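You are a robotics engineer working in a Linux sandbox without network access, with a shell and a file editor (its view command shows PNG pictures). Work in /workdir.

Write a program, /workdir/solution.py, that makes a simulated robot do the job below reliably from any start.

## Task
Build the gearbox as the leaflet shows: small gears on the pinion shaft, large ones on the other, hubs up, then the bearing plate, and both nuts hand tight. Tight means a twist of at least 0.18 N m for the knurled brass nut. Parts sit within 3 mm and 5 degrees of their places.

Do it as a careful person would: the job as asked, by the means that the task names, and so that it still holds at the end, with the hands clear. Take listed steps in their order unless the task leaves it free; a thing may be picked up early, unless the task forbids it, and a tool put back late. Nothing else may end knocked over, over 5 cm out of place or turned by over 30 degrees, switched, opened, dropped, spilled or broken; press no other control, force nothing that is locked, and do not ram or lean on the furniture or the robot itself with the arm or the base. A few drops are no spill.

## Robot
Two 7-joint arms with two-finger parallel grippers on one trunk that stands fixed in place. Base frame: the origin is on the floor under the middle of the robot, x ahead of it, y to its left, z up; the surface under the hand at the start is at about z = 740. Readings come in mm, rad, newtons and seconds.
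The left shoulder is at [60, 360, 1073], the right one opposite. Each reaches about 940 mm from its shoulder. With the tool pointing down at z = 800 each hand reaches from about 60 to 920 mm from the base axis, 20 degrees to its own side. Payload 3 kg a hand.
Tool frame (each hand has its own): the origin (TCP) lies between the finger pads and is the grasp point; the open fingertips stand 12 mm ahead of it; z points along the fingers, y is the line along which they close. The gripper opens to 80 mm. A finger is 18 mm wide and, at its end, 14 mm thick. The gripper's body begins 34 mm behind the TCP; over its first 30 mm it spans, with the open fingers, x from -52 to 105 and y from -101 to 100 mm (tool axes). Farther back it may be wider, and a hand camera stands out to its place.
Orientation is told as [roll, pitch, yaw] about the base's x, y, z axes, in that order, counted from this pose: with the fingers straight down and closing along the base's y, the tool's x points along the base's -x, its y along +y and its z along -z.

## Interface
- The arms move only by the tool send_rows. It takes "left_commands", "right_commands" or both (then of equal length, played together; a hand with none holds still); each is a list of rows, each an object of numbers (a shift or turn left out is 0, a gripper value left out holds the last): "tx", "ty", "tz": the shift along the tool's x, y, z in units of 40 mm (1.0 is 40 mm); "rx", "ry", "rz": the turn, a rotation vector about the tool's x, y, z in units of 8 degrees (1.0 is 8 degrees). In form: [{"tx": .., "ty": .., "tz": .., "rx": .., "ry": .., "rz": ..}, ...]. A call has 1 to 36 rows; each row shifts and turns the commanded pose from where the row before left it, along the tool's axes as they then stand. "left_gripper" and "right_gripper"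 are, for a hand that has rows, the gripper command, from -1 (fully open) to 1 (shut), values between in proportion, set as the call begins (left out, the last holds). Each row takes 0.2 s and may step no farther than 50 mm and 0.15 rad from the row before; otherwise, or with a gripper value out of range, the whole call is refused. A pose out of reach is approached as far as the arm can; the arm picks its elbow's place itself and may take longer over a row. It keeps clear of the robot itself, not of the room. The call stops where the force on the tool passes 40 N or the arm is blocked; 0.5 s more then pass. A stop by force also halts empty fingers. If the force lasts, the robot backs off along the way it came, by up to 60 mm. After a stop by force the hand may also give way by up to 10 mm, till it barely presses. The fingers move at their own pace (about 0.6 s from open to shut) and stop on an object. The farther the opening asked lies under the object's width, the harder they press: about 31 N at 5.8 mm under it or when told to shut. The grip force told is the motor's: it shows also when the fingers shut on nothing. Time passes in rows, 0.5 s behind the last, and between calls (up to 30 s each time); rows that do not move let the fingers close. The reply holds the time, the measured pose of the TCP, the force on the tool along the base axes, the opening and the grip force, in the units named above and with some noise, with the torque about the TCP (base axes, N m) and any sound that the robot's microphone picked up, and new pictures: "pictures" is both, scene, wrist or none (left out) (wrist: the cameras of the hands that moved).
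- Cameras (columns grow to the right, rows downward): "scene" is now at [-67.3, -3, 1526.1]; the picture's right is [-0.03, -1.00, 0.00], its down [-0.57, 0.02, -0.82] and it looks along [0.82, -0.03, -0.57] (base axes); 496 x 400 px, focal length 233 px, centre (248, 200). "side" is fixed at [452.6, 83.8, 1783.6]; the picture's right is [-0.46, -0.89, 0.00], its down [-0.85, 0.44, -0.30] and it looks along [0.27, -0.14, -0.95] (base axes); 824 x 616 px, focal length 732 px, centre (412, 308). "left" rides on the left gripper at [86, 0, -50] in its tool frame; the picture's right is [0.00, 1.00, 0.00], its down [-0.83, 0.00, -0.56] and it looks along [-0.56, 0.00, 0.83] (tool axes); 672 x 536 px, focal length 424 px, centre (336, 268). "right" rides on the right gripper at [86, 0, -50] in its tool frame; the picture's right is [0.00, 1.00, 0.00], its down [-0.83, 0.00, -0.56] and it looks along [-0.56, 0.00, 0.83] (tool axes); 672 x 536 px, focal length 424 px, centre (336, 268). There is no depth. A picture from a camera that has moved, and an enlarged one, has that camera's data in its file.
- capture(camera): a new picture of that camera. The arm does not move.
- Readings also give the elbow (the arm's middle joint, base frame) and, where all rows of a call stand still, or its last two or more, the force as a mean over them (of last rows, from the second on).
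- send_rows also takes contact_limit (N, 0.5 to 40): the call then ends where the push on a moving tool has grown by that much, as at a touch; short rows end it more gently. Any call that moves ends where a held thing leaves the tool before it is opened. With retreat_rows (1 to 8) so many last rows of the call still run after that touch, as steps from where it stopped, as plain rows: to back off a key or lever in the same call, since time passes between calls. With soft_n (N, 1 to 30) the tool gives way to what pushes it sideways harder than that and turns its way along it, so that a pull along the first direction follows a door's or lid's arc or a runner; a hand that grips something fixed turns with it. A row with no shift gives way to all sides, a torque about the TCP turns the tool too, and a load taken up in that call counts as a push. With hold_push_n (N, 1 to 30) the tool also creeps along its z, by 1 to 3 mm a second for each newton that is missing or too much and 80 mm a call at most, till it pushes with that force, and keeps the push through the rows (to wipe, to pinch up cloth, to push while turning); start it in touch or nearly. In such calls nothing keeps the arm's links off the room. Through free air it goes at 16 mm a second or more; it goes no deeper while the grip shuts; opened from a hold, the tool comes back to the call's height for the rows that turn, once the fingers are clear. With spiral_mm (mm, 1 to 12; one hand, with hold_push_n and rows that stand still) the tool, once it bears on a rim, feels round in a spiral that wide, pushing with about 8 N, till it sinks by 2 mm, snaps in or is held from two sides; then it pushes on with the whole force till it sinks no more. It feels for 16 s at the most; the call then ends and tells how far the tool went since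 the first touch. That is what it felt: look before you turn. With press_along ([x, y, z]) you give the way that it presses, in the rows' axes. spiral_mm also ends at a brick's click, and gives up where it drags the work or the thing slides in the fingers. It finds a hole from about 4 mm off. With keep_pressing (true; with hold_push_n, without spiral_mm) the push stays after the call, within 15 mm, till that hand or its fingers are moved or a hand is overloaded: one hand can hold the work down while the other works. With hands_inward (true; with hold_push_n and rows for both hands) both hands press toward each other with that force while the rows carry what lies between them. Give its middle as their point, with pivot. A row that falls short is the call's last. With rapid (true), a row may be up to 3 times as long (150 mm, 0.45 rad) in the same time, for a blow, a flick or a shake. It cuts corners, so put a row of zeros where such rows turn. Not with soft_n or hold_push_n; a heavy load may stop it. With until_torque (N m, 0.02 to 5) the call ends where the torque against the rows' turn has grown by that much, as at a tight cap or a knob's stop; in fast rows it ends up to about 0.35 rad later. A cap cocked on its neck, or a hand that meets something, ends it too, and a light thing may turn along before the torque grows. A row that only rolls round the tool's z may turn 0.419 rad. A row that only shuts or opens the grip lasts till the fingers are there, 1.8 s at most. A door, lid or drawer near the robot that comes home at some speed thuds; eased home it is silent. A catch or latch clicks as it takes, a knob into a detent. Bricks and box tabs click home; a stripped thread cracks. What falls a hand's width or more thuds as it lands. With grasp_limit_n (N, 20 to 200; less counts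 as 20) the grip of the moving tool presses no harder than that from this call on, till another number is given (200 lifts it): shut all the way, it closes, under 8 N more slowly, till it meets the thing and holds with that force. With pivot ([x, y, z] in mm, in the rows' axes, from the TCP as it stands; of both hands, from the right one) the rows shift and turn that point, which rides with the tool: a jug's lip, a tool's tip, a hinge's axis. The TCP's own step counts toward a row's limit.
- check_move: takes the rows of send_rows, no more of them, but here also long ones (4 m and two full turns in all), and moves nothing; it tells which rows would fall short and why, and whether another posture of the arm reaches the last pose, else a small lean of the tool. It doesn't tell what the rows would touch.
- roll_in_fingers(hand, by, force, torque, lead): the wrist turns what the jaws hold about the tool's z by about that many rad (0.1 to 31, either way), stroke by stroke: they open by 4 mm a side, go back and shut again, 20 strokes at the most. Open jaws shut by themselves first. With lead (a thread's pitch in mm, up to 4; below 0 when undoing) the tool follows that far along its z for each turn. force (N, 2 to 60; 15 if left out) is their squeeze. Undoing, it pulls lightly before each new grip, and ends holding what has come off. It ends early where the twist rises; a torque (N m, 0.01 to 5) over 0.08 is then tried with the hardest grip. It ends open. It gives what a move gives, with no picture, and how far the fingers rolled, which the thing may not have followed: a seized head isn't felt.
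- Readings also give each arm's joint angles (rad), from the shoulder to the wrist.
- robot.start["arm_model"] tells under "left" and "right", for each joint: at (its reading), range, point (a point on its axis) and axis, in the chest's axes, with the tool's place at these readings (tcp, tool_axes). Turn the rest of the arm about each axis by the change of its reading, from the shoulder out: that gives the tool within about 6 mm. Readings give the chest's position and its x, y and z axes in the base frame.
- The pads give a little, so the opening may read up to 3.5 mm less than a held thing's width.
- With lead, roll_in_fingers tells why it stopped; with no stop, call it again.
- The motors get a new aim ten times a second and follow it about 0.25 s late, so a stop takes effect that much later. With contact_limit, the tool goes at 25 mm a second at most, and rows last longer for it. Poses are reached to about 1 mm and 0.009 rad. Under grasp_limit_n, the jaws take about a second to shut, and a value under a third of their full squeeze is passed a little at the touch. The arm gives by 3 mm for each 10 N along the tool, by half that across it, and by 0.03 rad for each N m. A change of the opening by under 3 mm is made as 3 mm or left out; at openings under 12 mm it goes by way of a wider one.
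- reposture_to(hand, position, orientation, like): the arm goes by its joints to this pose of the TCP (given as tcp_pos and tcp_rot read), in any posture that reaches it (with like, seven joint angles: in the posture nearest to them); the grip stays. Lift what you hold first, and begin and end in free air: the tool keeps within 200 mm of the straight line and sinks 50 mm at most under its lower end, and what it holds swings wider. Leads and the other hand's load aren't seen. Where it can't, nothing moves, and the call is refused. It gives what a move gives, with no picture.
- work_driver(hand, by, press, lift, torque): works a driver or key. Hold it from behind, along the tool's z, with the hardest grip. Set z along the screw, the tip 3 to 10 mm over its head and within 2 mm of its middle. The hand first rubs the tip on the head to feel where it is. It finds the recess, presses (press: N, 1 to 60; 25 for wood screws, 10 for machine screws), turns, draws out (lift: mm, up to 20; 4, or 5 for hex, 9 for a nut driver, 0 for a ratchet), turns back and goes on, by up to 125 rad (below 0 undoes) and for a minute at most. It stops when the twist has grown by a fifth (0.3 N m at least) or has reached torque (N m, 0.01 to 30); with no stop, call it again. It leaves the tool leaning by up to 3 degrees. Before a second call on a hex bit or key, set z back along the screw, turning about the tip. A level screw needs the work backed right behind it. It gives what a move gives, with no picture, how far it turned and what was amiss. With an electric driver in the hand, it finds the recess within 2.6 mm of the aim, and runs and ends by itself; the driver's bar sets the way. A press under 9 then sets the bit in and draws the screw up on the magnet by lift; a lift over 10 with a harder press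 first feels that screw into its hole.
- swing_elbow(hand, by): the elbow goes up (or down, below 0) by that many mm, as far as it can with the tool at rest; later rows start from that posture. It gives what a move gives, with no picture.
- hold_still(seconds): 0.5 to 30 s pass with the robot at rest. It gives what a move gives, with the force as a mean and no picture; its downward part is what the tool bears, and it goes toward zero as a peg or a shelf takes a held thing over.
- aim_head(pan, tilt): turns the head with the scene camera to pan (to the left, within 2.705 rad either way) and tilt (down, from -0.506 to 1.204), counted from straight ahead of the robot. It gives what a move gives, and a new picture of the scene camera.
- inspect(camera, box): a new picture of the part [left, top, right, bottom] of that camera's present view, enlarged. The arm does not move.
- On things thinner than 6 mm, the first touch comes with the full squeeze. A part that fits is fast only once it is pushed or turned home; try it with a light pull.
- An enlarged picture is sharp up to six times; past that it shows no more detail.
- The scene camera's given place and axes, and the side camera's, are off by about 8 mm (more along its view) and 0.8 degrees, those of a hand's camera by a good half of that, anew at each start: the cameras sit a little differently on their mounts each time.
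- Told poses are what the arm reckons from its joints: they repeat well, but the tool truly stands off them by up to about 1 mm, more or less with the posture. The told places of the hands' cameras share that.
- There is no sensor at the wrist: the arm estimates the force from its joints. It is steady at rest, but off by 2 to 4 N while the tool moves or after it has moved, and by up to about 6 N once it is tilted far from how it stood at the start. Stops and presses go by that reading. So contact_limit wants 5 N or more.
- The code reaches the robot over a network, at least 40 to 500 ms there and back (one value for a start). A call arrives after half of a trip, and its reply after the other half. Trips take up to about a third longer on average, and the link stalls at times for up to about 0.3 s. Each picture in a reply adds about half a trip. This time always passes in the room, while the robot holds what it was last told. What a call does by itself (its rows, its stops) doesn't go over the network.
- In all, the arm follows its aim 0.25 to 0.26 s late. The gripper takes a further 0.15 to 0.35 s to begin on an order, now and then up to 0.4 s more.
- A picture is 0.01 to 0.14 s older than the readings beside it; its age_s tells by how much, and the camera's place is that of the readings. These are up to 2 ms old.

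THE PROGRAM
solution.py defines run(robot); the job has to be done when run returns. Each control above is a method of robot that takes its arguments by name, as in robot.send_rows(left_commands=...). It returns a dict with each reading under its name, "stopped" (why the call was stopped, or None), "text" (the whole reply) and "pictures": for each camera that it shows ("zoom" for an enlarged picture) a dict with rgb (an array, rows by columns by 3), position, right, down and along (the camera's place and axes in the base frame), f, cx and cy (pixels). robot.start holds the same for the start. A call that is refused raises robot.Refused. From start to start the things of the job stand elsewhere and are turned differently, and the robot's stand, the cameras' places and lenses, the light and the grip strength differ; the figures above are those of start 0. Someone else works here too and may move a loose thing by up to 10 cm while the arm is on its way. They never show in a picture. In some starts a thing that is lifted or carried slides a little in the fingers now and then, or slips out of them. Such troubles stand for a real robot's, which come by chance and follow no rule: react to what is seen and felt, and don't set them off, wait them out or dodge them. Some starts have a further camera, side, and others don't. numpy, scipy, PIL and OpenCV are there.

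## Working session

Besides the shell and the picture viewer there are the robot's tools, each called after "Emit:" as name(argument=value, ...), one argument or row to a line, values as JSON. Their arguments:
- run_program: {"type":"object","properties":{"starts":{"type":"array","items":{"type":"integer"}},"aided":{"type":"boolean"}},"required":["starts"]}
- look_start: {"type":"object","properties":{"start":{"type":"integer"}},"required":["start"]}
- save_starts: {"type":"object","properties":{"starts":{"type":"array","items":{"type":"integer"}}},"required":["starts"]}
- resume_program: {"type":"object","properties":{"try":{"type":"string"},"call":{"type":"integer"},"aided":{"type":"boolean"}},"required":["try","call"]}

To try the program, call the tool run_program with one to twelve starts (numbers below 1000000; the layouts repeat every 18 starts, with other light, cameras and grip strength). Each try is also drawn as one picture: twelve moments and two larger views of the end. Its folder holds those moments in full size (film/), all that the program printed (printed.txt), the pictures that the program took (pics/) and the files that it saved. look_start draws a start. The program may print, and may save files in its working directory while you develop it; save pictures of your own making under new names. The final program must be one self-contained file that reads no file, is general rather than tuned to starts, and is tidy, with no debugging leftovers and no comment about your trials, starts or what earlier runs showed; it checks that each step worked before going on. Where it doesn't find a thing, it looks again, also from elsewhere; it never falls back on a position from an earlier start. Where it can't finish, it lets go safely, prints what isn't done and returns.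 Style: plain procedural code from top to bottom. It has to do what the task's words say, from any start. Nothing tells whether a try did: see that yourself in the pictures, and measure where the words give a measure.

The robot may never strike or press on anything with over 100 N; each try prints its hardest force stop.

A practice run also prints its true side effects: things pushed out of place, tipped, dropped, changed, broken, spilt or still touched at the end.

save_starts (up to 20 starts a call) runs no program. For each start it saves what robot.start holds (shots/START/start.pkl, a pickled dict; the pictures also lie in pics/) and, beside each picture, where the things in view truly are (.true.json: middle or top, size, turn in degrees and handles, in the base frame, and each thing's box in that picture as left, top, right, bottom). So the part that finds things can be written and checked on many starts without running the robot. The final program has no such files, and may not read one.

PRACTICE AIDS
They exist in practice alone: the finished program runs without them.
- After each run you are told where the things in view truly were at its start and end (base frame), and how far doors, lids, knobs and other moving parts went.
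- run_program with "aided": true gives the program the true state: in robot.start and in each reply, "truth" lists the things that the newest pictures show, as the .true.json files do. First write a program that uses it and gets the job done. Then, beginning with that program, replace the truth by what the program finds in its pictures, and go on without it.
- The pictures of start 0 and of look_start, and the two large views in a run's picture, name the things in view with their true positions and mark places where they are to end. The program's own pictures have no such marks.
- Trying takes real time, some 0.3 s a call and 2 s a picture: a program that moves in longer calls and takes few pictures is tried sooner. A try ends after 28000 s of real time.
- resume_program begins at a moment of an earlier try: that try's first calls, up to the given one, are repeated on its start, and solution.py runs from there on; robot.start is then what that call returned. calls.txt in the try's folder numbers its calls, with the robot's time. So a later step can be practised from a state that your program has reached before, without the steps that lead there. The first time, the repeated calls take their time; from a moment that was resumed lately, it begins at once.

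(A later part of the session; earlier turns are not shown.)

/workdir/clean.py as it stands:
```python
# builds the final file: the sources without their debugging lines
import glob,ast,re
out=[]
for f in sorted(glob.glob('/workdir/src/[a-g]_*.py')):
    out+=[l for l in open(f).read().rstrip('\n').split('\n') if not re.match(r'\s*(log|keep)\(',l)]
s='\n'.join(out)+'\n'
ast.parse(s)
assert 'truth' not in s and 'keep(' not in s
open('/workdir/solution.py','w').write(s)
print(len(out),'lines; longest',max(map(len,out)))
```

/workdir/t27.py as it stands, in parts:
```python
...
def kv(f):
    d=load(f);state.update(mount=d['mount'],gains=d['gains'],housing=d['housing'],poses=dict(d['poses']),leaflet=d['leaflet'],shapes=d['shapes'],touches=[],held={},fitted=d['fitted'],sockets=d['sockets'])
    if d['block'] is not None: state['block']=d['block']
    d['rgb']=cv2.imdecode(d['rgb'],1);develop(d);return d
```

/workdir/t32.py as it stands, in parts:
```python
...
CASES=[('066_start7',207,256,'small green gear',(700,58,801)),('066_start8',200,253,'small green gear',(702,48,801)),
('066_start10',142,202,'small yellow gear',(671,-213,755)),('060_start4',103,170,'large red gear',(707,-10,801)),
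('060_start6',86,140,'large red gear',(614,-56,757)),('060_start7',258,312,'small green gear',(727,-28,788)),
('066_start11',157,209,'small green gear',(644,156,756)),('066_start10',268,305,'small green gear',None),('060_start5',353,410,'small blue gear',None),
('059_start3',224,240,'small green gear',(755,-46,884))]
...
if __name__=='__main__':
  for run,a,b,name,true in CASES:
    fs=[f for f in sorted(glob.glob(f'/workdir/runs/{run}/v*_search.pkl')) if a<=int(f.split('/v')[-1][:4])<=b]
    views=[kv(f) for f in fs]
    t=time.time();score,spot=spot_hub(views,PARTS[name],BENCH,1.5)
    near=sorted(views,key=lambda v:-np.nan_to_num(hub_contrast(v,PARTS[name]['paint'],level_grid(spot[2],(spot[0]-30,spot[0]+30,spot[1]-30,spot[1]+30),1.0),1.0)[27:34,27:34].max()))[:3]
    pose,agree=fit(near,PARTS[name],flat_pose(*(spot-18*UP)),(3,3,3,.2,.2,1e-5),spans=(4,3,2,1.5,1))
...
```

```bash
cd /workdir && cat src/d_move.py src/g_fit.py
```

```text
# ---------------------------------------------------------------- moving the arms

def command(control, **arguments):
    state['reply'] = getattr(state['robot'], control)(**arguments)
    return state['reply']


def tool_pose(hand):
    position, angles = state['reply'][hand + '_tcp_pos'], state['reply'][hand + '_tcp_rot']
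    return np.array(position, float), Rotation.from_euler('xyz', angles).as_matrix() @ DOWN_AXES


def opening_of(hand):
    return state['reply'][hand + '_gripper_width']


def shoulder(hand):
    return np.array([60.0, 360.0 * SIDE[hand], 1073.0])


def turn_onto(a, b):
    """The least turn, as a rotation vector, that takes direction a to direction b."""
    axis = np.cross(a, b)
    return axis * np.arctan2(np.linalg.norm(axis), a @ b) / max(np.linalg.norm(axis), 1e-9)


def tool_axes(yaw, pitch=0.0, roll=0.0):
    """Fingers down and turned by yaw; pitch then tips them away from the camera's side, roll sideways."""
    return turned(UP * yaw) @ turned((0, -pitch, 0)) @ turned((roll, 0, 0)) @ DOWN_AXES


def middle_yaw(hand, position):
    """The yaw at which the last joint stands in the middle of its range."""
    away = position - shoulder(hand)
    return np.arctan2(away[1], away[0]) - SIDE[hand] * np.pi / 4


def yaw_and_lean(hand, pose):
    lean = turn_onto(-UP, pose[1][:, 2])
    yaw = rotvec_of(turned(-lean) @ pose[1] @ DOWN_AXES)[2]
    middle = middle_yaw(hand, pose[0])
    return middle + (yaw - middle + np.pi) % (2 * np.pi) - np.pi, lean


def in_reach(hand, pose):
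    wrist = pose[0] - 210 * pose[1][:, 2]
    back = shoulder(hand) - wrist
    wrist = wrist + 88 * unit(back - (back @ pose[1][:, 2]) * pose[1][:, 2])
    yaw = yaw_and_lean(hand, pose)[0]
    return np.linalg.norm(shoulder(hand) - wrist) < 710 and abs(yaw - middle_yaw(hand, pose[0])) < 2.7


def poses_between(hand, start, goal, step):
    (yaw0, lean0), (yaw1, lean1) = yaw_and_lean(hand, start), yaw_and_lean(hand, goal)
    swing = np.hypot(yaw1 - yaw0, np.linalg.norm(lean1 - lean0))
    count = int(max(np.linalg.norm(goal[0] - start[0]) / step, swing / 0.13)) + 1
    return [(start[0] + t * (goal[0] - start[0]),
             turned(lean0 + t * (lean1 - lean0)) @ tool_axes(yaw0 + t * (yaw1 - yaw0)))
            for t in np.arange(1, count + 1) / count]


def rows_along(poses):
    rows = []
    for before, after in zip(poses, poses[1:]):
        shift, turn = combined(inverted(before), after)
        values = [*(shift / 40), *(np.degrees(rotvec_of(turn)) / 8)]
        rows.append(dict(zip(('tx', 'ty', 'tz', 'rx', 'ry', 'rz'), map(float, values))))
    return rows


def aim_of(hand):
    """The commanded pose, drawn a little towards the measured one so that it cannot drift."""
    measured, aim = tool_pose(hand), state['aim'].get(hand)
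    if aim is None:
        return measured
    return aim[0] + 0.3 * (measured[0] - aim[0]), aim[1] @ turned(0.3 * rotvec_of(aim[1].T @ measured[1]))


def send(hand, rows, opening=None, **options):
    if opening is not None:
        options[hand + '_gripper'] = 1 - opening / 40
    reply = command('send_rows', **{hand + '_commands': rows}, **options)
    if reply['stopped']:
        state['aim'][hand] = None
    return reply


def move(hand, *goals, step=40.0, **options):
    """Moves the tool in straight lines through the goals. Gives why it stopped short, or None."""
    poses = [aim_of(hand)]
    for goal in goals:
        poses += poses_between(hand, poses[-1], goal, step)
    rows = rows_along(poses)
    state['aim'][hand] = goals[-1]
    for first in range(0, len(rows), 36):
        reply = send(hand, rows[first:first + 36], **options)
        if reply['stopped']:
            return reply['stopped']
    if np.linalg.norm(tool_pose(hand)[0] - goals[-1][0]) > 6:
        state['aim'][hand] = None
        return 'fell short'
    return None


def raised(pose, by):
    return pose[0] + by * UP, pose[1]


def feel_down(hand, goal, limit=8.0):
    """Moves slowly to the goal. Tells whether a touch ended the move."""
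    return move(hand, goal, step=4.0, contact_limit=limit) is not None


def press(hand, rows, force, **options):
    """Plays the rows while the tool pushes straight down with the force."""
    state['aim'][hand] = None
    return send(hand, rows, hold_push_n=force, press_along=(-UP @ tool_pose(hand)[1]).tolist(), **options)


def set_opening(hand, opening):
    send(hand, [{}], opening)
    return opening_of(hand)


def look(hand):
    reply = send(hand, [{}], pictures='wrist')
    return make_view(reply['pictures'][hand], hand, tool_pose(hand), opening_of(hand))


# ---------------------------------------------------------------- keeping clear of things

def hand_points(opening):
    """Points on the skin of the fingers, the gripper's body, its camera and the wrist, in tool axes."""
    across = np.linspace(-101, 101, 19)
    fingers = [(x, side * (half + y), z)
               for side in (-1, 1) for x in (-9.5, 0, 9.5) for half in np.atleast_1d(opening) / 2
               for y, z in ((0, 12), (7, 12), (14, 12), (16, 2), (19, -6), (23, -15), (26, -24))]
    palm = [(x, y, -34) for x in (-20, -10, 0, 10, 20) for y in across]
    body = [(x, y, z) for x in (-25, 25) for y in across for z in (-75, -115, -160)]
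    fittings = [(x, y, z) for x, z in ((-52, -42), (-36, -42), (-52, -82), (40, -75), (58, -64), (75, -52),
                                       (93, -47), (111, -56), (111, -85)) for y in (-18, -9, 0, 9, 18)]
    wrist = [point * 48 - z * UP for point in circle(16) for z in (105, 170)]
    return np.array(fingers + palm + body + fittings + wrist, float)


def solids_of(part):
    """Upright prisms that enclose a part, in its own frame: (x, y, half length, half width, rounding, top)."""
    slabs, columns = [], []
    if part['kind'] == 'block':
        slabs = [(0, 0, 64, 32, 4, 24)]
    elif part['kind'] == 'plate':
        columns = ([(x, 0, 19, 12) for x in (SPLINED, PINION)]
                   + [(x, 0, 12.5, 10) for x in (STUDS[0], -40, -26, 24, 76, STUDS[1])])
    elif part['kind'] == 'gear':
        columns = [(0, 0, part['radius'], 9.5), (0, 0, 13, 18)]
    elif part['kind'] == 'shaft':
        columns = [(0, 0, part['radius'], 36), (0, 0, 7.5, part['height'])]
    elif part['kind'] == 'lying shaft':
        columns = [(x, 0, part['radius'] if x < -30 else 8, part['height']) for x in range(-67, 40, 13)]
    elif part['kind'] == 'housing':
        slabs = [(-47, 0, 15, 85, 2, 22), (164, 0, 15, 85, 2, 22), (73, 0, 95, 0, 63, 32)]
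        columns = [(x, 0, radius, 51) for x, radius in ((-22, 62), (0, 62), (22, 61.5), (45, 58.5), (68, 55),
                                                        (92, 52), (115, 56), (140, 60), (168, 64))]
        columns += [(x, y, 6, 51) for x, y in ((227, 23), (216, -41), (176, 62), (153, -60), (95, -50), (24, 60),
                                               (-43, -57), (-62, 45), (-82, -11))]
        columns += [(x, 0, radius, top) for x in STUDS for radius, top in ((11, POST_TOP), (4, STUD_TOP))]
    else:
        columns = [(0, 0, part['radius'], part['height'])]
    return slabs + [(x, y, 0, 0, radius, top) for x, y, radius, top in columns]


def obstacles(but=None, touched=True):
    """All that stands on the bench, as rows (x, y, cos, sin, half length, half width, rounding, top)."""
    things = [(state['shapes'][name], pose) for name, pose in state['poses'].items() if name != but]
    things += [(dict(kind=kind), state[kind]) for kind in ('housing', 'block') if kind in state]
    solids = [(x, y, 1, 0, 0, 0, 7, 1050) for x, y in state['leaflet']]
    solids += [(x, y, 1, 0, 0, 0, 3, z) for x, y, z in state['touches'] if touched]
    for part, pose in things:
        for x, y, *size, top in solids_of(part):
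            point = placed(pose, (x, y, top))
            solids.append((*point[:2], *unit(pose[1][:2, 0]), *size, point[2]))
    return np.array(solids, float).reshape(-1, 8)


def clearance(points, solids):
    """How far the points keep from the solids, up to 30; below zero where they cut into one."""
    points = points.reshape(-1, 3)
    middle = points.mean(axis=0)
    reach = np.hypot(*(points - middle)[:, :2].T).max() + solids[:, 4:7].sum(axis=1) + 30
    near = (np.hypot(*(solids[:, :2] - middle[:2]).T) < reach) & (solids[:, 7] > points[:, 2].min() - 30)
    x, y, cos, sin, length, width, rounding, top = solids[near].T
    dx, dy = points[:, :1] - x, points[:, 1:2] - y
    along, across = abs(dx * cos + dy * sin) - length, abs(dy * cos - dx * sin) - width
    beside = np.hypot(along.clip(0), across.clip(0)) - rounding
    return np.maximum(beside, points[:, 2:] - top).min(initial=30.0)


def footprint(part):
    """Points on the underside of a part and round its edge, in its own frame."""
    disc = np.vstack([circle(16), (0, 0, 0)])
    return np.vstack([disc * radius + (x, y, 0) for x, y, _, _, radius, _ in solids_of(part)])


def load_points(hand):
    if hand not in state['held']:
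        return np.zeros((0, 3))
    name, hold = state['held'][hand]
    return placed(hold, footprint(state['shapes'][name]))


def travel(hand, goal, **options):
    """Takes the tool to the goal by way of the lowest level at which hand and load pass over everything."""
    start = aim_of(hand)
    body = np.vstack([hand_points(max(opening_of(hand), options.get('opening') or 0)), load_points(hand)])
    solids = obstacles()
    ends = min(clearance(placed(pose, body), solids) for pose in (start, goal))
    lowest = max(start[0][2], goal[0][2])
    for level in np.arange(lowest, max(lowest, 1040) + 16, 15):
        up, over = raised(start, level - start[0][2]), raised(goal, level - goal[0][2])
        if all(clearance(placed(pose, body), solids) > min(18, ends - 1) for pose in poses_between(hand, up, over, 15)):
            break
    goals = [pose for pose, end in ((up, start), (over, goal)) if level > end[0][2] + 1]
    return move(hand, *goals, goal, step=30.0 if hand in state['held'] else 45.0, **options)


def park(hand):
    travel(hand, (np.array([480.0, 400.0 * SIDE[hand], 1000.0]), tool_axes(0.0)))


def other_hand(hand):
    return 'left' if hand == 'right' else 'right'


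def use(hand):
    """Gives one hand the bench to itself."""
    if state.get('working') != hand:
        park(other_hand(hand))
        state['working'] = hand


def look_from(hand, position, yaw=0.0, pitch=0.0):
    """Takes a picture from the position, or from nearer to the shoulder if reach or room ask for that."""
    use(hand)
    stance, solids = (np.array(position, float), tool_axes(yaw, pitch)), obstacles()
    for _ in range(20):
        if in_reach(hand, stance) and clearance(placed(stance, hand_points(80)), solids) > 10:
            break
        stance = stance[0] + 10 * unit(shoulder(hand) - stance[0]), stance[1]
    travel(hand, stance, opening=80)
    return look(hand)



# ---------------------------------------------------------------- fitting

TIGHT = 0.18  # N m


def seat_of(name):
    x, height = PARTS[name]['seat']
    return combined(state['housing'], flat_pose(x, 0, height))


def housing_yaw():
    return yaw_of(state['housing'])


def shaft_top(x):
    return max(TABLE + part['seat'][1] + part['height'] for part in PARTS.values()
               if part['kind'] == 'shaft' and part['seat'][0] == x)


def entry_height(part):
    """The height of the part's underside where it first meets what it goes onto or into."""
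    if part['kind'] == 'shaft':
        return TABLE + BEARING_TOP
    return TABLE + STUD_TOP if part['kind'] == 'nut' else shaft_top(part['seat'][0])


def thread_on(name):
    """Lowers the held part onto its shaft or stud, or into its bearing. Tells whether it went."""
    part, seat, entry = PARTS[name], seat_of(name), entry_height(PARTS[name])
    yaw = housing_yaw() - (np.pi / 2 if part['kind'] == 'shaft' else 0)

    def at(z):
        position = np.array([seat[0][0], seat[0][1], z])
        if part['kind'] == 'plate':
            return combined((position, seat[1]), inverted(state['held']['right'][1]))
        return tool_for('right', position, yaw)

    if carry('right', at(entry + 15)) in (None, np.inf):
        return False
    move('right', at(entry + 6), step=10.0)
    lowest = seat[0][2] - 3
    if part['kind'] != 'shaft':
        lowest = max(lowest, shaft_top(SPLINED) - 31 - at(0)[0][2])  # the palm stays over the shafts' tops
    enough = entry - dict(shaft=7, gear=20, plate=22, nut=5)[part['kind']]
    goal = at(lowest)
    for width in (0, 3, 5):
        if width:
            press('right', [{}] * 3, 8.0, spiral_mm=width)
            log('  spiral', underside('right'), tool_pose('right')[0], state['reply']['stopped'], state['reply']['text'][-300:])
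            goal = raised(tool_pose('right'), lowest - underside('right'))
        feel_down('right', goal, 6.0 if part['kind'] == 'nut' else 8.0)
        log('inserted', name, bool(state['reply']['stopped']), underside('right'), 'seat', seat[0][2], 'entry', entry, state['reply']['right_ft_force'], truth_hold('right', name))
        if opening_of('right') < part['grip'] - 4 or underside('right') < enough:
            return True
    move('right', raised(tool_pose('right'), entry + 15 - underside('right')), step=10.0)
    return False


def twist_nut(tool, torque):
    """Gives a nut one stroke with the hardest grip. Tells whether the twist rose to the torque."""
    move('right', tool)
    set_opening('right', 0)
    stopped = send('right', [dict(rz=0.5)] * 24, until_torque=torque)['stopped']
    log('  twist', torque, stopped and stopped[:60], state['reply']['right_finger_force'], tool_pose('right')[0], truth_now('brass'))
    state['aim']['right'] = None
    set_opening('right', 40)
    return stopped is not None


def tighten(name, over):
    """Runs down a nut that stands this far over its seat. Tells whether it came tight."""

    def tool():
        return raised((seat_of(name)[0], tool_axes(housing_yaw())), max(over, 0) + 19)  # the tips clear the plate

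    if gap(tool()[0], tool_pose('right')[0]) > 6:
        travel('right', raised(tool(), 25), opening=40)
    for _ in range(10):
        feel_down('right', tool())
        state['aim']['right'] = None
        reply = command('roll_in_fingers', hand='right', by=31, force=15, torque=0.08, lead=THREAD_PITCH)
        log('  roll', over, reply['stopped'], reply.get('fingers rolled'), tool_pose('right')[0], reply['stopped'] and truth_now('brass'))
        over -= reply['fingers rolled'] * THREAD_PITCH / (2 * np.pi)
        if (reply['stopped'] or over < -1) and twist_nut(tool(), TIGHT + 0.06):
            twist_nut(tool(), 2.5 * TIGHT)  # on to where the pads slip, or the nut has had enough
            return True
    return False


def touch_top(point):
    """Feels down onto a point with shut fingers. Gives how much higher the touch came."""
    tool = point + 12 * UP, tool_axes(0.0)
    travel('right', raised(tool, 25), opening=0)
    feel_down('right', raised(tool, -8), 10.0)
    over = tool_pose('right')[0][2] - tool[0][2]
    move('right', raised(tool, 30))
    return over


def height_over_seat(name):
    """How far over its seat the part is, or None if it is not on that place."""
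    part, seat = PARTS[name], seat_of(name)
    if part['kind'] == 'shaft':
        over = touch_top(placed(seat, (0, 0, part['height'])))
        log('  top', over)
        return over if over > -4 else None
    fits = []
    for offset, yaw in (((-45, 0, 205), 0.0), ((-40, -35, 225), 0.6), ((-40, 35, 225), -0.6)):
        view = look_from('right', seat[0] * (1, 1, 0) + TABLE * UP + offset, yaw, 0.1)
        for height in np.arange(0, entry_height(part) - seat[0][2] + 2, 3.0):
            pose, agree = fit([view], part, raised(seat, height), (0.5, 0.5, 2, 0.02, 0.02, 1e-5), spans=(1.5, 1.0))
            fits.append((agree, pose[0][2] - seat[0][2]))
        agree, over = max(fits)
        log('  seated', name, agree, over, truth_of(name))
        if agree > 0.45 and abs(over) < 2.5:
            break
        keep(view, 'seated')
    return over if agree > 0.45 else None


def rock_shaft(x):
    """Turns a shaft to and fro by its top, so that the gears on it find their way down."""
    top = placed(state['housing'], (x, 0, shaft_top(x) - TABLE + 4))
    travel('right', (top + 30 * UP, tool_axes(housing_yaw())), opening=40)
    feel_down('right', (top, tool_axes(housing_yaw())))
    set_opening('right', 0)
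    for turn in (-0.5, 0.4, 0.0):
        move('right', (top, tool_axes(housing_yaw() + turn)), until_torque=0.3)
    set_opening('right', 40)


def reframe(shape, frame):
    """Reckons with the part in the right hand as this shape, whose origin lies at frame in the former one."""
    name, hold = state['held']['right']
    state['held']['right'], state['shapes'][name] = (name, combined(hold, frame)), shape


def fit_part(name):
    """Tries to bring a part to its seat. Tells whether it sits there."""
    part, seat = PARTS[name], seat_of(name)
    fetch(name)
    taken = state['shapes'][name]
    inner = taken.get('inner', flat_pose(0, 0, 0))
    reframe(part, inner)
    went, over = thread_on(name), None
    if went:
        over = min(underside('right') - seat[0][2], 10)
        let_go('right', 12.0)
    elif 'right' in state['held']:
        reframe(taken, inverted(inner))
        put_down('right')
        return False
    elif gap(tool_pose('right')[0], seat[0]) > 50:
        return False
    elif part['kind'] != 'shaft':  # it has slipped out over its seat, and may hang there aslant
        touch_top(placed(seat, grip_point(part, entry_height(part) - seat[0][2])))
    state['poses'][name] = seat
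    for _ in range(4):
        tight = part['kind'] != 'nut' or over is not None and tighten(name, over)
        lift_clear('right')
        over = height_over_seat(name)
        if over is None:
            del state['poses'][name]
            return False
        if tight and abs(over) < 2.5:
            return True
        if part['kind'] == 'gear':
            rock_shaft(part['seat'][0])
        elif part['kind'] == 'plate':
            touch_top(placed(seat, grip_point(part, part['height'] + over)))
    raise RuntimeError(f'the {name} does not go home')


def hands_clear():
    for hand in list(state['held']):
        put_down(hand)
    for hand in SIDE:
        park(hand)


def run(robot):
    state.clear()
    state.update(
        robot=robot,
        reply=robot.start,  # the newest readings
        aim={},  # each hand's commanded pose
        held={},  # what a hand holds: the part's name and its pose in the tool
        poses={},  # where each part was last seen or put
        shapes=dict(PARTS),  # each part's shape as it now lies
        stood={},  # where each shaft was found standing
        fitted=[],
        leaflet=[],  # points round the leaflet
        touches=[],  # points where the fingers met something unforeseen
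        mount={hand: np.zeros(6) for hand in SIDE},  # by how much each hand's camera is off its told pose
        gains={hand: np.ones(3) for hand in SIDE})  # each camera's white balance
    try:
        learn_bench()
        log('poses', {name: pose[0] for name, pose in state['poses'].items()})
        for name in PARTS:
            if not any(fit_part(name) for _ in range(6)):
                raise RuntimeError(f'the {name} could not be fitted')
            state['fitted'].append(name)
    except (RuntimeError, robot.Refused) as why:
        log('FAILED', why, truth_all())
        print(f'Stopped, as {why}. Not fitted:', ', '.join(name for name in PARTS if name not in state['fitted']))
    try:
        hands_clear()
    except (RuntimeError, robot.Refused) as why:
        print(f'The hands are not clear, as {why}.')
```

```bash
cd /workdir && cat src/f_hold.py; cat t27.py; cat x9.py; cat x6.py
```

```text
# ---------------------------------------------------------------- picking up and putting down

PLAY = dict(gear=(0.4, 0.4, 1.5, 0.01, 0.01, 1e-5), nut=(0.15, 0.15, 1.5, 0.005, 0.005, 1e-5),
            plate=(1.0, 1.0, 2.0, 0.05, 0.05, 0.03))  # likely shifts and turns of a part in the fingers


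def grip_point(part, height=0.0):
    return np.array([PINION / 2 if part['kind'] == 'plate' else 0.0, 0.0, height])


def grasp_pose(part, pose, axes, opening, aside=0.0):
    """The tool's pose that puts the fingertips on both sides of the part or, if they are shut, on its top.

    aside: how far from the middle of the pads the part then is.
    """
    if part['kind'] == 'shaft':
        return placed(pose, grip_point(part, part['height'] - 17)), axes
    slope, most = axes[2, 0], max(5, abs(aside))
    tip = axes @ (np.clip(aside - 10 * slope, -most, most), 0, 12)
    lowest = 12 * axes[2, 2] - 9.5 * abs(slope) - 12 * abs(axes[2, 1])
    middle = placed(pose, grip_point(part, part['tips'] if opening else part['height']))
    return middle - (tip[0], tip[1], lowest), axes


def in_sight(part, pose, tool, solids):
    """Tells whether the tool's camera sees the middle of the part's top steeply enough, and past the solids."""
    tops, eyes = placed(pose, circle(4) * 6 + grip_point(part, part['height'])), placed(tool, [CAMERA] * 4)
    return unit(eyes - tops)[0, 2] > 0.42 and clearance(np.linspace(tops, eyes, 25), solids) > 0


def grasps_to_try(hand, part, pose, way):
    """The asides, pitches, rolls and yaws that a way of grasping allows."""
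    yaws = middle_yaw(hand, pose[0]) + np.arange(-2.6, 2.61, 0.1)
    pitches = np.array([0, 1, -1, 2, -2, 3, -3, 4, -4]) * 0.15
    if way == 'on top':
        return (0, 5, -5, 9, -9), pitches, (0,), yaws
    if part['kind'] in ('plate', 'lying shaft', 'aslant'):
        yaws = yaw_of(pose) + np.array([0, np.pi])
    rolls, lying = (0, 0.06, -0.06, 0.12, -0.12), part['kind'] == 'lying shaft'
    if way == 'any':
        return ((0, 25, -25), pitches[:5], rolls, yaws) if lying else ((0, 4, -4), pitches, rolls, yaws)
    if lying:  # only if it lies level: near its top, with the fingers pointing towards its foot
        return (25,), (-0.45, -0.6) if abs(part['inner'][1][2, 2]) < 0.12 else (), (0,), yaws[:1]
    return (0,), pitches if part['kind'] == 'shaft' else (0,), (0,), yaws


def plan_grasp(hand, name, pose, way, shifts=((0, 0, 0),)):
    """The best grasp of a part at the pose, or None. It has to leave the hand room at all the shifts.

    way: 'fitting', 'any' or, with shut fingers, 'on top'.
    """
    part, solids = state['shapes'][name], obstacles(but=name)
    liked = -SIDE[hand] * 0.8 if way == 'fitting' and part['kind'] != 'shaft' else 0.0
    least, best = 1.5 if way == 'on top' else 4.0, None
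    for opening, narrow in ((0.0, 0),) if way == 'on top' else ((part['grip'] + 18, 0), (part['grip'] + 10, 2)):
        opening = min(opening, 80.0)
        body = hand_points((opening, min(part['grip'], opening)))
        for aside, pitch, roll, yaw in itertools.product(*grasps_to_try(hand, part, pose, way)):
            ideal = 10 - narrow - min(abs(aside), 9) - 16 * abs(pitch) - 40 * abs(roll) - 0.7 * abs(yaw - liked)
            if best is not None and ideal <= best['merit']:
                continue
            grasp = tool_axes(yaw, pitch, roll), opening, aside
            tool = grasp_pose(part, pose, *grasp)
            steep = tool[1][:, 2] @ pose[1][:, 2] < -0.8  # or else the part could not be set down level
            room = 30.0 if steep and in_reach(hand, tool) and in_reach(hand, (tool[0] + shifts[-1], tool[1])) else 0
            for shift in shifts:
                room = room > least and min(room, clearance(placed(tool, body) + shift, solids))
            if room > least:
                blind = 'inner' not in part and not in_sight(part, pose, raised(tool, 70), solids)
                merit = ideal - max(10 - room, 0) - 2 * max(6 - room, 0) - 8 * blind
                if not (blind and way == 'fitting') and (best is None or merit > best['merit']):
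                    best = dict(hand=hand, merit=merit, room=room, grasp=grasp, opening=opening)
    return best


def either_hand(name, pose, *way):
    plans = [plan_grasp(hand, name, pose, *way) for hand in SIDE]
    return max(filter(None, plans), key=lambda plan: plan['merit'], default=None)


def sight(hand, name):
    """Looks at a part from where the hand is and brings its pose up to date, or forgets it if it does not show."""
    part, view, pose = state['shapes'][name], look(hand), state['poses'].pop(name)
    if part['kind'] == 'shaft':
        pose = standing_shaft([view] + state['block views'], part, spots_around(pose[0], 0, 3))
        if pose is not None and fit([view], part, pose, [1e-3] * 6, spans=(1.0,))[1] > 0.3:
            state['poses'][name] = pose
        return
    if PARTS[name]['kind'] == 'nut':
        part, pose, agree = fit_nut(view, pose)
    else:
        pose, agree = fit([view], part, pose, on_level(part))
    log('  sight', name, part['kind'], pose[0], agree)
    if agree > 0.55:
        state['poses'][name], state['shapes'][name] = pose, part
    else:
        keep(view, 'unseen')
        note_parts(view, name)


def note_touch(hand):
    """Marks the way of the fingertips as blocked, so that the next grasp goes another way."""
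    log('  touch', tool_pose(hand)[0], state['reply'][hand + '_ft_force'])
    state['touches'] += list(placed(tool_pose(hand), [(0, side * (opening_of(hand) / 2 + 7), 12) for side in (-1, 1)]))


def come_down_to(name, plan):
    """Lowers the fingers to a part, with two looks on the way. Tells whether they are there."""
    part, hand = state['shapes'][name], plan['hand']

    def over(height):
        return raised(grasp_pose(part, state['poses'][name], *plan['grasp']), height)

    use(hand)
    log('come down', hand, name, over(0)[0], yaw_and_lean(hand, over(0)), 'room', plan['room'], plan['grasp'][1:])
    planned = state['poses'][name]
    for height in (70, 40 if part['kind'] == 'shaft' else 22):
        stopped = travel(hand, over(height), opening=plan['opening']) if height == 70 else feel_down(hand, over(height))
        if 'inner' not in part and in_sight(part, planned, tool_pose(hand), obstacles(but=name)):
            sight(hand, name)
        as_planned = name in state['poses'] and gap(state['poses'][name][0], planned[0]) < 3
        if stopped and as_planned:
            note_touch(hand)
        if stopped or not as_planned or state['shapes'][name]['kind'] != part['kind']:
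            log('  again', height, stopped)
            return False
    if feel_down(hand, over(0 if plan['opening'] else 2)) and tool_pose(hand)[0][2] > over(3)[0][2]:
        note_touch(hand)
        return False
    return True


def lift_clear(hand):
    move(hand, raised(tool_pose(hand), 60))


def check_hold(hand):
    """Looks how the part sits in the fingers. Gives how far it has slid down, or None if it has left them."""
    name, hold = state['held'][hand]
    part, view = state['shapes'][name], look(hand)
    if opening_of(hand) < part['grip'] - 4:
        del state['held'][hand]
        log('LOST', name, tool_pose(hand)[0], [t for t in truth_all() or [] if name.split()[1] in t[0] or 'nut' in name and 'brass' in t[0]])
        return None
    if part['kind'] not in PLAY:
        log('  hold', name, hold[0], truth_hold(hand, name))
        return 0.0
    expected = combined(view['tool'], hold)
    pose, agree = max((fit([view], part, raised(expected, -slide), PLAY[part['kind']], (view['tool'][0], np.eye(3)),
                           (2.0, 1.2, 1.0)) for slide in (0.0, 2.5, 5.0, 7.5)), key=lambda found: found[1])
    log('  hold', name, combined(inverted(view['tool']), pose)[0], 'was', hold[0], agree, opening_of(hand), truth_hold(hand, name))
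    keep(view, 'hold', agree < 0.6 or abs(expected[0][2] - pose[0][2]) > 2)
    if agree < 0.45:
        return np.inf
    state['held'][hand] = name, combined(inverted(view['tool']), pose)
    return expected[0][2] - pose[0][2]


def pick(name, plan):
    """Tries to take a part from where it was last seen. Tells whether the hand now holds it well."""
    part, hand = state['shapes'][name], plan['hand']
    there = come_down_to(name, plan)
    if there and abs(set_opening(hand, 0) - part['grip']) < 2.5:
        hold = combined(inverted(tool_pose(hand)), state['poses'].pop(name))
        hold[0][1] -= placed(hold, grip_point(part, part['height'] - 5))[1]
        state['held'][hand], state['touches'] = (name, hold), []
        move(hand, raised(aim_of(hand), 35 if part['kind'] == 'shaft' else 25), step=10.0)
        slid = check_hold(hand)
        if slid is not None and slid > 2.5:
            put_down(hand)
        return hand in state['held']
    if there:
        log('  width', opening_of(hand))
        set_opening(hand, plan['opening'])
        del state['poses'][name]
    lift_clear(hand)
    return False


def way_out(name):
    """A shift that takes a hemmed-in part to where it can be taken, or at least nearer, and a plan for it."""
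    part, pose, solids = state['shapes'][name], state['poses'][name], obstacles(but=name)
    body, ways = placed(pose, footprint(part)), []
    for shift in np.vstack([circle(16) * distance for distance in (45, 70, 100)]):
        rooms = np.array([clearance(body + t * shift, solids) for t in np.linspace(0, 1, 12)])
        if rooms.min() > min(rooms[0] - 0.5, 2) and body[:, 0].min() + shift[0] > BENCH[0] + 20:
            grasps = [either_hand(name, (pose[0] + t * shift, pose[1]), 'any') for t in (0.75, 1.0)]
            if all(grasp is not None and grasp['room'] > 6 for grasp in grasps):
                ways.append((100 + rooms.clip(0, 20).mean() - 0.08 * np.linalg.norm(shift), shift))
            elif shift[0] < 1:
                ways.append((rooms.clip(0, 20).mean() - 0.2 * shift[0], shift))
    for _, shift in sorted(ways, key=lambda way: -way[0]):
        plan = either_hand(name, pose, 'on top', np.linspace(0, 1, 8)[:, None] * shift)
        if plan is not None:
            return shift, plan
    return None, None


def drag_clear(name):
    """Draws a part that no hand can take to a freer place, with shut fingers pressed on its top."""
    pose, (shift, plan) = state['poses'][name], way_out(name)
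    log('drag', name, shift)
    if shift is None:
        forget_round(pose[0], 80)
        state['touches'] = []
        return
    hand = plan['hand']
    if come_down_to(name, plan):
        start = aim_of(hand)
        rows = rows_along([start] + poses_between(hand, start, (start[0] + shift, start[1]), 4.0))
        press(hand, [{}] * 6 + rows, 8.0, contact_limit=25.0)
        log('  dragged', tool_pose(hand)[0] - start[0], state['reply']['stopped'])
        state['poses'][name], state['touches'] = (pose[0] + (tool_pose(hand)[0] - start[0]) * (1, 1, 0), pose[1]), []
    lift_clear(hand)


def tool_for(hand, position, yaw):
    """The tool's pose that stands the held part upright at the position, with the tool at about this yaw."""
    hold = state['held'][hand][1]
    axes = tool_axes(yaw)
    axes = turned(turn_onto(axes @ hold[1][:, 2], UP)) @ axes
    return position - axes @ hold[0], axes


def underside(hand):
    return combined(tool_pose(hand), state['held'][hand][1])[0][2]


def let_go(hand, spare):
    name, hold = state['held'].pop(hand)
    state['poses'][name] = combined(tool_pose(hand), hold)
    set_opening(hand, min(state['shapes'][name]['grip'] + spare, 80.0))


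def free_spot(hand, shunned):
    """A place and yaw on the bench where the held part has room, within the right hand's upright reach."""
    name, hold = state['held'][hand]
    part, solids, here = state['shapes'][name], obstacles(), tool_pose(hand)
    yaws = yaw_and_lean(hand, here)[0] + np.array([0, 0.5, -0.5, 1.0, -1.0, 1.57, -1.57])
    places = []
    for spot in level_grid(TABLE, (BENCH[0] + 40, 720, -400, 240), 10.0).reshape(-1, 3):
        if gap(spot, shoulder('right')) < 760 and all(gap(spot, point) > distance for point, distance in shunned):
            room = clearance(spot + circle(16) * part['radius'], solids)
            merit = room - 0.02 * gap(spot, here[0])
            places += [(merit - 3 * abs(yaw - yaws[0]), spot, yaw) for yaw in yaws if room > 8]
    for _, spot, yaw in sorted(places, key=lambda place: -place[0]):
        tool = tool_for(hand, spot, yaw)
        body = np.vstack([hand_points(45), load_points(hand)])
        on_bench = placed(tool, load_points(hand))[:, 0].min() > BENCH[0]
        if on_bench and in_reach(hand, tool) and clearance(placed(tool, body), solids) > 8:
            if plan_grasp('right', name, combined(tool, hold), 'fitting') is not None:
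                return spot, yaw
    raise RuntimeError(f'there is no room on the bench for the {name}')


def carry(hand, goal):
    """Takes the held part to the goal. Gives what check_hold gives there."""
    stopped = travel(hand, goal)
    slid = check_hold(hand)
    if stopped and slid is not None:
        raise RuntimeError(f'the {state["held"][hand][0]} met something on its way')
    return slid


def put_down(hand, *shunned):
    """Sets the held part on a free spot of the bench, or a shaft where it stood. shunned: (point, distance)."""
    name = state['held'][hand][0]
    shaft = state['shapes'][name]['kind'] == 'shaft'
    for _ in range(4):
        spot, yaw = (state['stood'][name], 0.0) if shaft else free_spot(hand, shunned)
        log('put down', name, spot, yaw)
        if carry(hand, tool_for(hand, spot + (35 if shaft else 26) * UP, yaw)) is None:
            return
        feel_down(hand, tool_for(hand, spot, yaw), 6.0)
        if hand in state['held'] and underside(hand) < spot[2] + 8:
            let_go(hand, 16.0)
            state['poses'][name] = flat_pose(*spot, yaw_of(state['poses'][name]))
            lift_clear(hand)
            return
        shunned += ((spot, 60),)
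        move(hand, raised(tool_pose(hand), 30))
    raise RuntimeError(f'the {name} cannot be set down')


def turn_over(giver):
    """Passes an upturned part to the other hand, which takes it from the opposite side and so has it upright."""
    taker, name = other_hand(giver), state['held'][giver][0]
    part, middle = PARTS[name], np.array([610.0, 0.0, 875.0])
    opening, base = min(part['grip'] + 20, 80.0), flat_pose(0, 0, -part['height'] / 2)
    upright = {giver: tool_for(giver, base[0], np.pi / 4), taker: grasp_pose(part, base, tool_axes(np.pi / 4), opening)}
    meeting = {hand: (middle, turned((-SIDE[hand] * np.pi / 2, 0, 0))) for hand in SIDE}  # the tools face each other

    def level(hand, back):
        return combined(meeting[hand], raised(upright[hand], back))

    def waiting(hand):
        return middle + (0, 200 * SIDE[hand], 0), tool_axes(np.pi / 4)

    log('turn over', name, giver)
    if carry(giver, waiting(giver)) is None:
        return
    travel(taker, waiting(taker), opening=opening)
    stopped = move(giver, level(giver, 100), level(giver, 0))
    if check_hold(giver) is not None and not stopped and not move(taker, level(taker, 120), level(taker, 30)):
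        feel_down(taker, level(taker, 0), 7.0)
        log('  meeting', [(tool_pose(hand)[0], state['reply'][hand + '_ft_force']) for hand in SIDE], state['reply']['stopped'])
        if abs(set_opening(taker, 0) - part['grip']) < 2.5:
            let_go(giver, 20.0)
            del state['poses'][name]
            state['held'][taker] = name, combined(inverted(upright[taker]), base)
            state['shapes'][name] = part
        else:
            set_opening(taker, opening)
        log('  passed', [(opening_of(hand), state['reply'][hand + '_ft_force']) for hand in SIDE])
    state['working'] = holder = taker if taker in state['held'] else giver
    for hand in (other_hand(holder), holder):
        move(hand, level(hand, 100), waiting(hand))
    park(other_hand(holder))


def make_room(name):
    """Takes the nearest loose part away from a hemmed-in one. Tells whether there was one to take."""
    poses, room = state['poses'], 140 if PARTS[name]['kind'] == 'shaft' else 60
    place = poses[name][0]
    others = [other for other in loose_parts() if other != name and other in poses and PARTS[other]['kind'] != 'shaft']
    for other in sorted(others, key=lambda other: gap(poses[other][0], place)):
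        plan = either_hand(other, poses[other], 'any') if gap(poses[other][0], place) < room else None
        if plan is not None:
            log('make room', name, other)
            if pick(other, plan):
                put_down(plan['hand'], (place, room + 20))
            return True
    return False


def examine(name, spot):
    """Looks from three sides at an unknown thing, to tell whether it is the part and how it lies."""
    hand, views = min(SIDE, key=lambda side: gap(spot, shoulder(side))), []
    for turn in (-1.3, 0.0, 1.3):
        views.append(look_from(hand, spot + 170 * UP, middle_yaw(hand, spot) + turn))
        keep(views[-1], 'examine')
        note_parts(views[-1], name)
        if name in state['poses']:
            return
    pose = None if PARTS[name]['kind'] == 'plate' else fit_silhouette(views, PARTS[name], spot)
    log('examine', name, spot, pose is not None, truth_of(name))
    if pose is not None:
        state['shapes'][name], state['poses'][name] = fallen(PARTS[name], pose)


def search(name):
    """Looks for a part: round the hand that was after it, then over the whole bench."""
    hand, examined = state['working'], []
    state['shapes'][name] = PARTS[name]
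    (x, y, _), yaw = tool_pose(hand)[0], yaw_and_lean(hand, tool_pose(hand))[0]
    stances = [(hand, ((x, y, 950), turn, -0.3)) for turn in (yaw, -0.8 * SIDE[hand])]
    stances += [(side, stance) for side in sorted(SIDE, key=lambda side: side != hand)
                for stance in SURVEY[side] + WIDER_SURVEY[side]]
    for side, stance in stances:
        view = look_from(side, *stance)
        note_parts(view, name)
        log('search', name, side, stance, name in state['poses'], spot_strangers(view))
        for spot in spot_strangers(view):
            if name not in state['poses'] and all(gap(spot, other) > 25 for other in examined):
                examine(name, spot)
                examined.append(spot)
        if name not in state['poses'] and PARTS[name]['kind'] == 'shaft':
            find_shafts([view])
        if name in state['poses']:
            return
        keep(view, 'search')
    raise RuntimeError(f'the {name} is not to be found')


def fetch(name):
    """Gets a part into the right hand, in a grasp that suits its fitting; if need be it is first moved for that."""
    for _ in range(12):
        if name not in state['poses']:
            search(name)
        pose, kind = state['poses'][name], state['shapes'][name]['kind']
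        plan = plan_grasp('right', name, pose, 'fitting') if kind in (PARTS[name]['kind'], 'lying shaft') else None
        if plan is not None:
            if pick(name, plan):
                return
        elif kind == 'shaft':
            raise RuntimeError(f'the right hand cannot get at the {name}')
        else:
            plan = either_hand(name, pose, 'any')
            if plan is None:
                if not make_room(name):
                    drag_clear(name)
            elif pick(name, plan):
                upright = plan['grasp'][0][2, 2] < -0.98  # a leaning hand would swing down onto the bench
                if kind.startswith('upturned') and upright:
                    turn_over(plan['hand'])
                for hand in list(state['held']):
                    put_down(hand)
        if kind in ('lying shaft', 'aslant'):  # it may have rolled or tipped
            state['poses'].pop(name, None)
    raise RuntimeError(f'the {name} could not be taken')
import sys
exec(open('/workdir/off.py').read())
for f in ('d_move','e_survey','f_hold','g_fit'): exec(open(f'/workdir/src/{f}.py').read())
log=lambda *a:None
def kv(f):
    d=load(f);state.update(mount=d['mount'],gains=d['gains'],housing=d['housing'],poses=dict(d['poses']),leaflet=d['leaflet'],shapes=d['shapes'],touches=[],held={},fitted=d['fitted'],sockets=d['sockets'])
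    if d['block'] is not None: state['block']=d['block']
    d['rgb']=cv2.imdecode(d['rgb'],1);develop(d);return d

# test: loose parts are dropped again and again, on the way up or early on their way
_rng = np.random.default_rng()
def _drop(name):
    part = PARTS[name]; seat = seat_of(name)
    goal = tool_for('right', np.array([seat[0][0], seat[0][1], entry_height(part) + 15]), housing_yaw())
    up = raised(tool_pose('right'), max(goal[0][2] + 3 - tool_pose('right')[0][2], 60))
    goal = raised(goal, up[0][2] - goal[0][2])
    path = poses_between('right', raised(tool_pose('right'), 40), up, 20.0) + poses_between('right', up, goal, 20.0)
    path = [p for p in path if gap(p[0], seat[0]) > 110] or path[:3]
    k = int(_rng.integers(1, len(path) + 1))
    move('right', *path[:k], step=21.0)
    if opening_of('right') < part['grip'] - 4: del state['held']['right']; return
    del state['held']['right']
    here = tool_pose('right')[0]
    move('right', *(path[k:k + 2] or [path[-1]]), step=21.0, opening=part['grip'] + 5)
    send('right', [{}] * 8)
    key = name.replace(' gear', '').replace('first ', '').replace('second ', '')
    log('DROP', name, here, [t[1:] for t in truth_all() or [] if key[:14] in t[0] or 'nut' in name and 'brass' in t[0]])
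def run(robot):
    state.update(robot=robot, reply=robot.start, aim={}, held={}, poses={}, shapes=dict(PARTS), fitted=[],
                 leaflet=[], touches=[], stood={},
                 mount={hand: np.zeros(6) for hand in SIDE}, gains={hand: np.ones(3) for hand in SIDE})
    learn_bench()
    for name in _NAMES:
        try:
            fetch(name)
            for _ in range(_COUNT):
                _drop(name); fetch(name); log('GOT', name)
            put_down('right')
        except RuntimeError as why:
            log('FAILED', why); print(why)
            for hand in list(state['held']): put_down(hand)
            if name in state['poses'] and 'inner' in state['shapes'][name]: pass
_NAMES = ['large red gear', 'small yellow gear', 'small green gear', 'bearing plate']
_COUNT = 3

# test: the shafts are dropped on their way
_thread_on = thread_on
_rng = np.random.default_rng()
_dropped = set()
def _drop(name):
    part = PARTS[name]; seat = seat_of(name)
    goal = tool_for('right', np.array([seat[0][0], seat[0][1], entry_height(part) + 15]), housing_yaw() - (np.pi / 2 if part['kind'] == 'shaft' else 0))
    up = raised(tool_pose('right'), max(goal[0][2] + 3 - tool_pose('right')[0][2], 60))
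    goal = raised(goal, up[0][2] - goal[0][2])
    path = poses_between('right', up, goal, 20.0)
    k = int(_rng.integers(1, max(len(path) - _KEEP, 2)))
    move('right', up, *path[:k], step=21.0)
    if 'right' not in state['held']: return
    del state['held']['right']
    here = tool_pose('right')[0]
    move('right', *(path[k:k + 2] or [goal]), step=21.0, opening=part['grip'] + 5)
    send('right', [{}] * 8)
    key = name.replace(' gear', '').replace('first ', '').replace('second ', '')
    log('DROP', name, here, 'k', k - len(path), [t for t in truth_all() or [] if key[:14] in t[0] or 'nut' in name and 'brass' in t[0]])
def thread_on(name):
    first = name not in _dropped; _dropped.add(name)
    if first and _WANT(name):
        _drop(name); return False
    return _thread_on(name)
_fit_part = fit_part
def fit_part(name):
    if _STOP(name): raise RuntimeError('the test is over')
    return _fit_part(name)
_KEEP = 2
_WANT = lambda name: 'shaft' not in name and _rng.random() < 0.6
_STOP = lambda name: name == 'second nut'
```

```bash
cd /workdir && python clean.py && cp solution.py cand_067.py && rm -rf src_067 && cp -r src src_067 && python - <<'E'
import re
s=open('t32.py').read()
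s=s.replace("    views=[kv(f) for f in fs]\n","    views=[kv(f) for f in fs]\n    if not views: print(run,'no views');continue\n")
s=s.replace("for run,a,b,name,true in CASES:","for run,a,b,name,true in CASES[6:]:")
open('t33.py','w').write(s)
E
python t33.py; ls runs | tail -30
```

```text
1587 lines; longest 120
066_start11 no views
066_start10 18 small green gear None 0.32 [ 753.5 -207.5  778. ] fit [ 752.83 -208.07  768.94] 6.0 0.39 9s
060_start5 18 small blue gear None 0.16 [ 782.  -116.   818.5] fit [ 783.6  -113.02  814.1 ] 16.0 0.15 9s
059_start3 5 small green gear (755, -46, 884) 0.18 [803. -83. 805.] fit [802.71 -82.86 797.09] 26.0 0.37 3s
060_start8
060_start9
061_start122
061_start123
061_start124
061_start125
061_start126
061_start127
061_start128
061_start129
061_start130
061_start131
061_start132
061_start133
062_start116
062_start128
063_start128
064_start128
065_start0
065_start1
065_start2
065_start3
065_start4
065_start5
066_start10
066_start11
066_start6
066_start7
066_start8
066_start9
```

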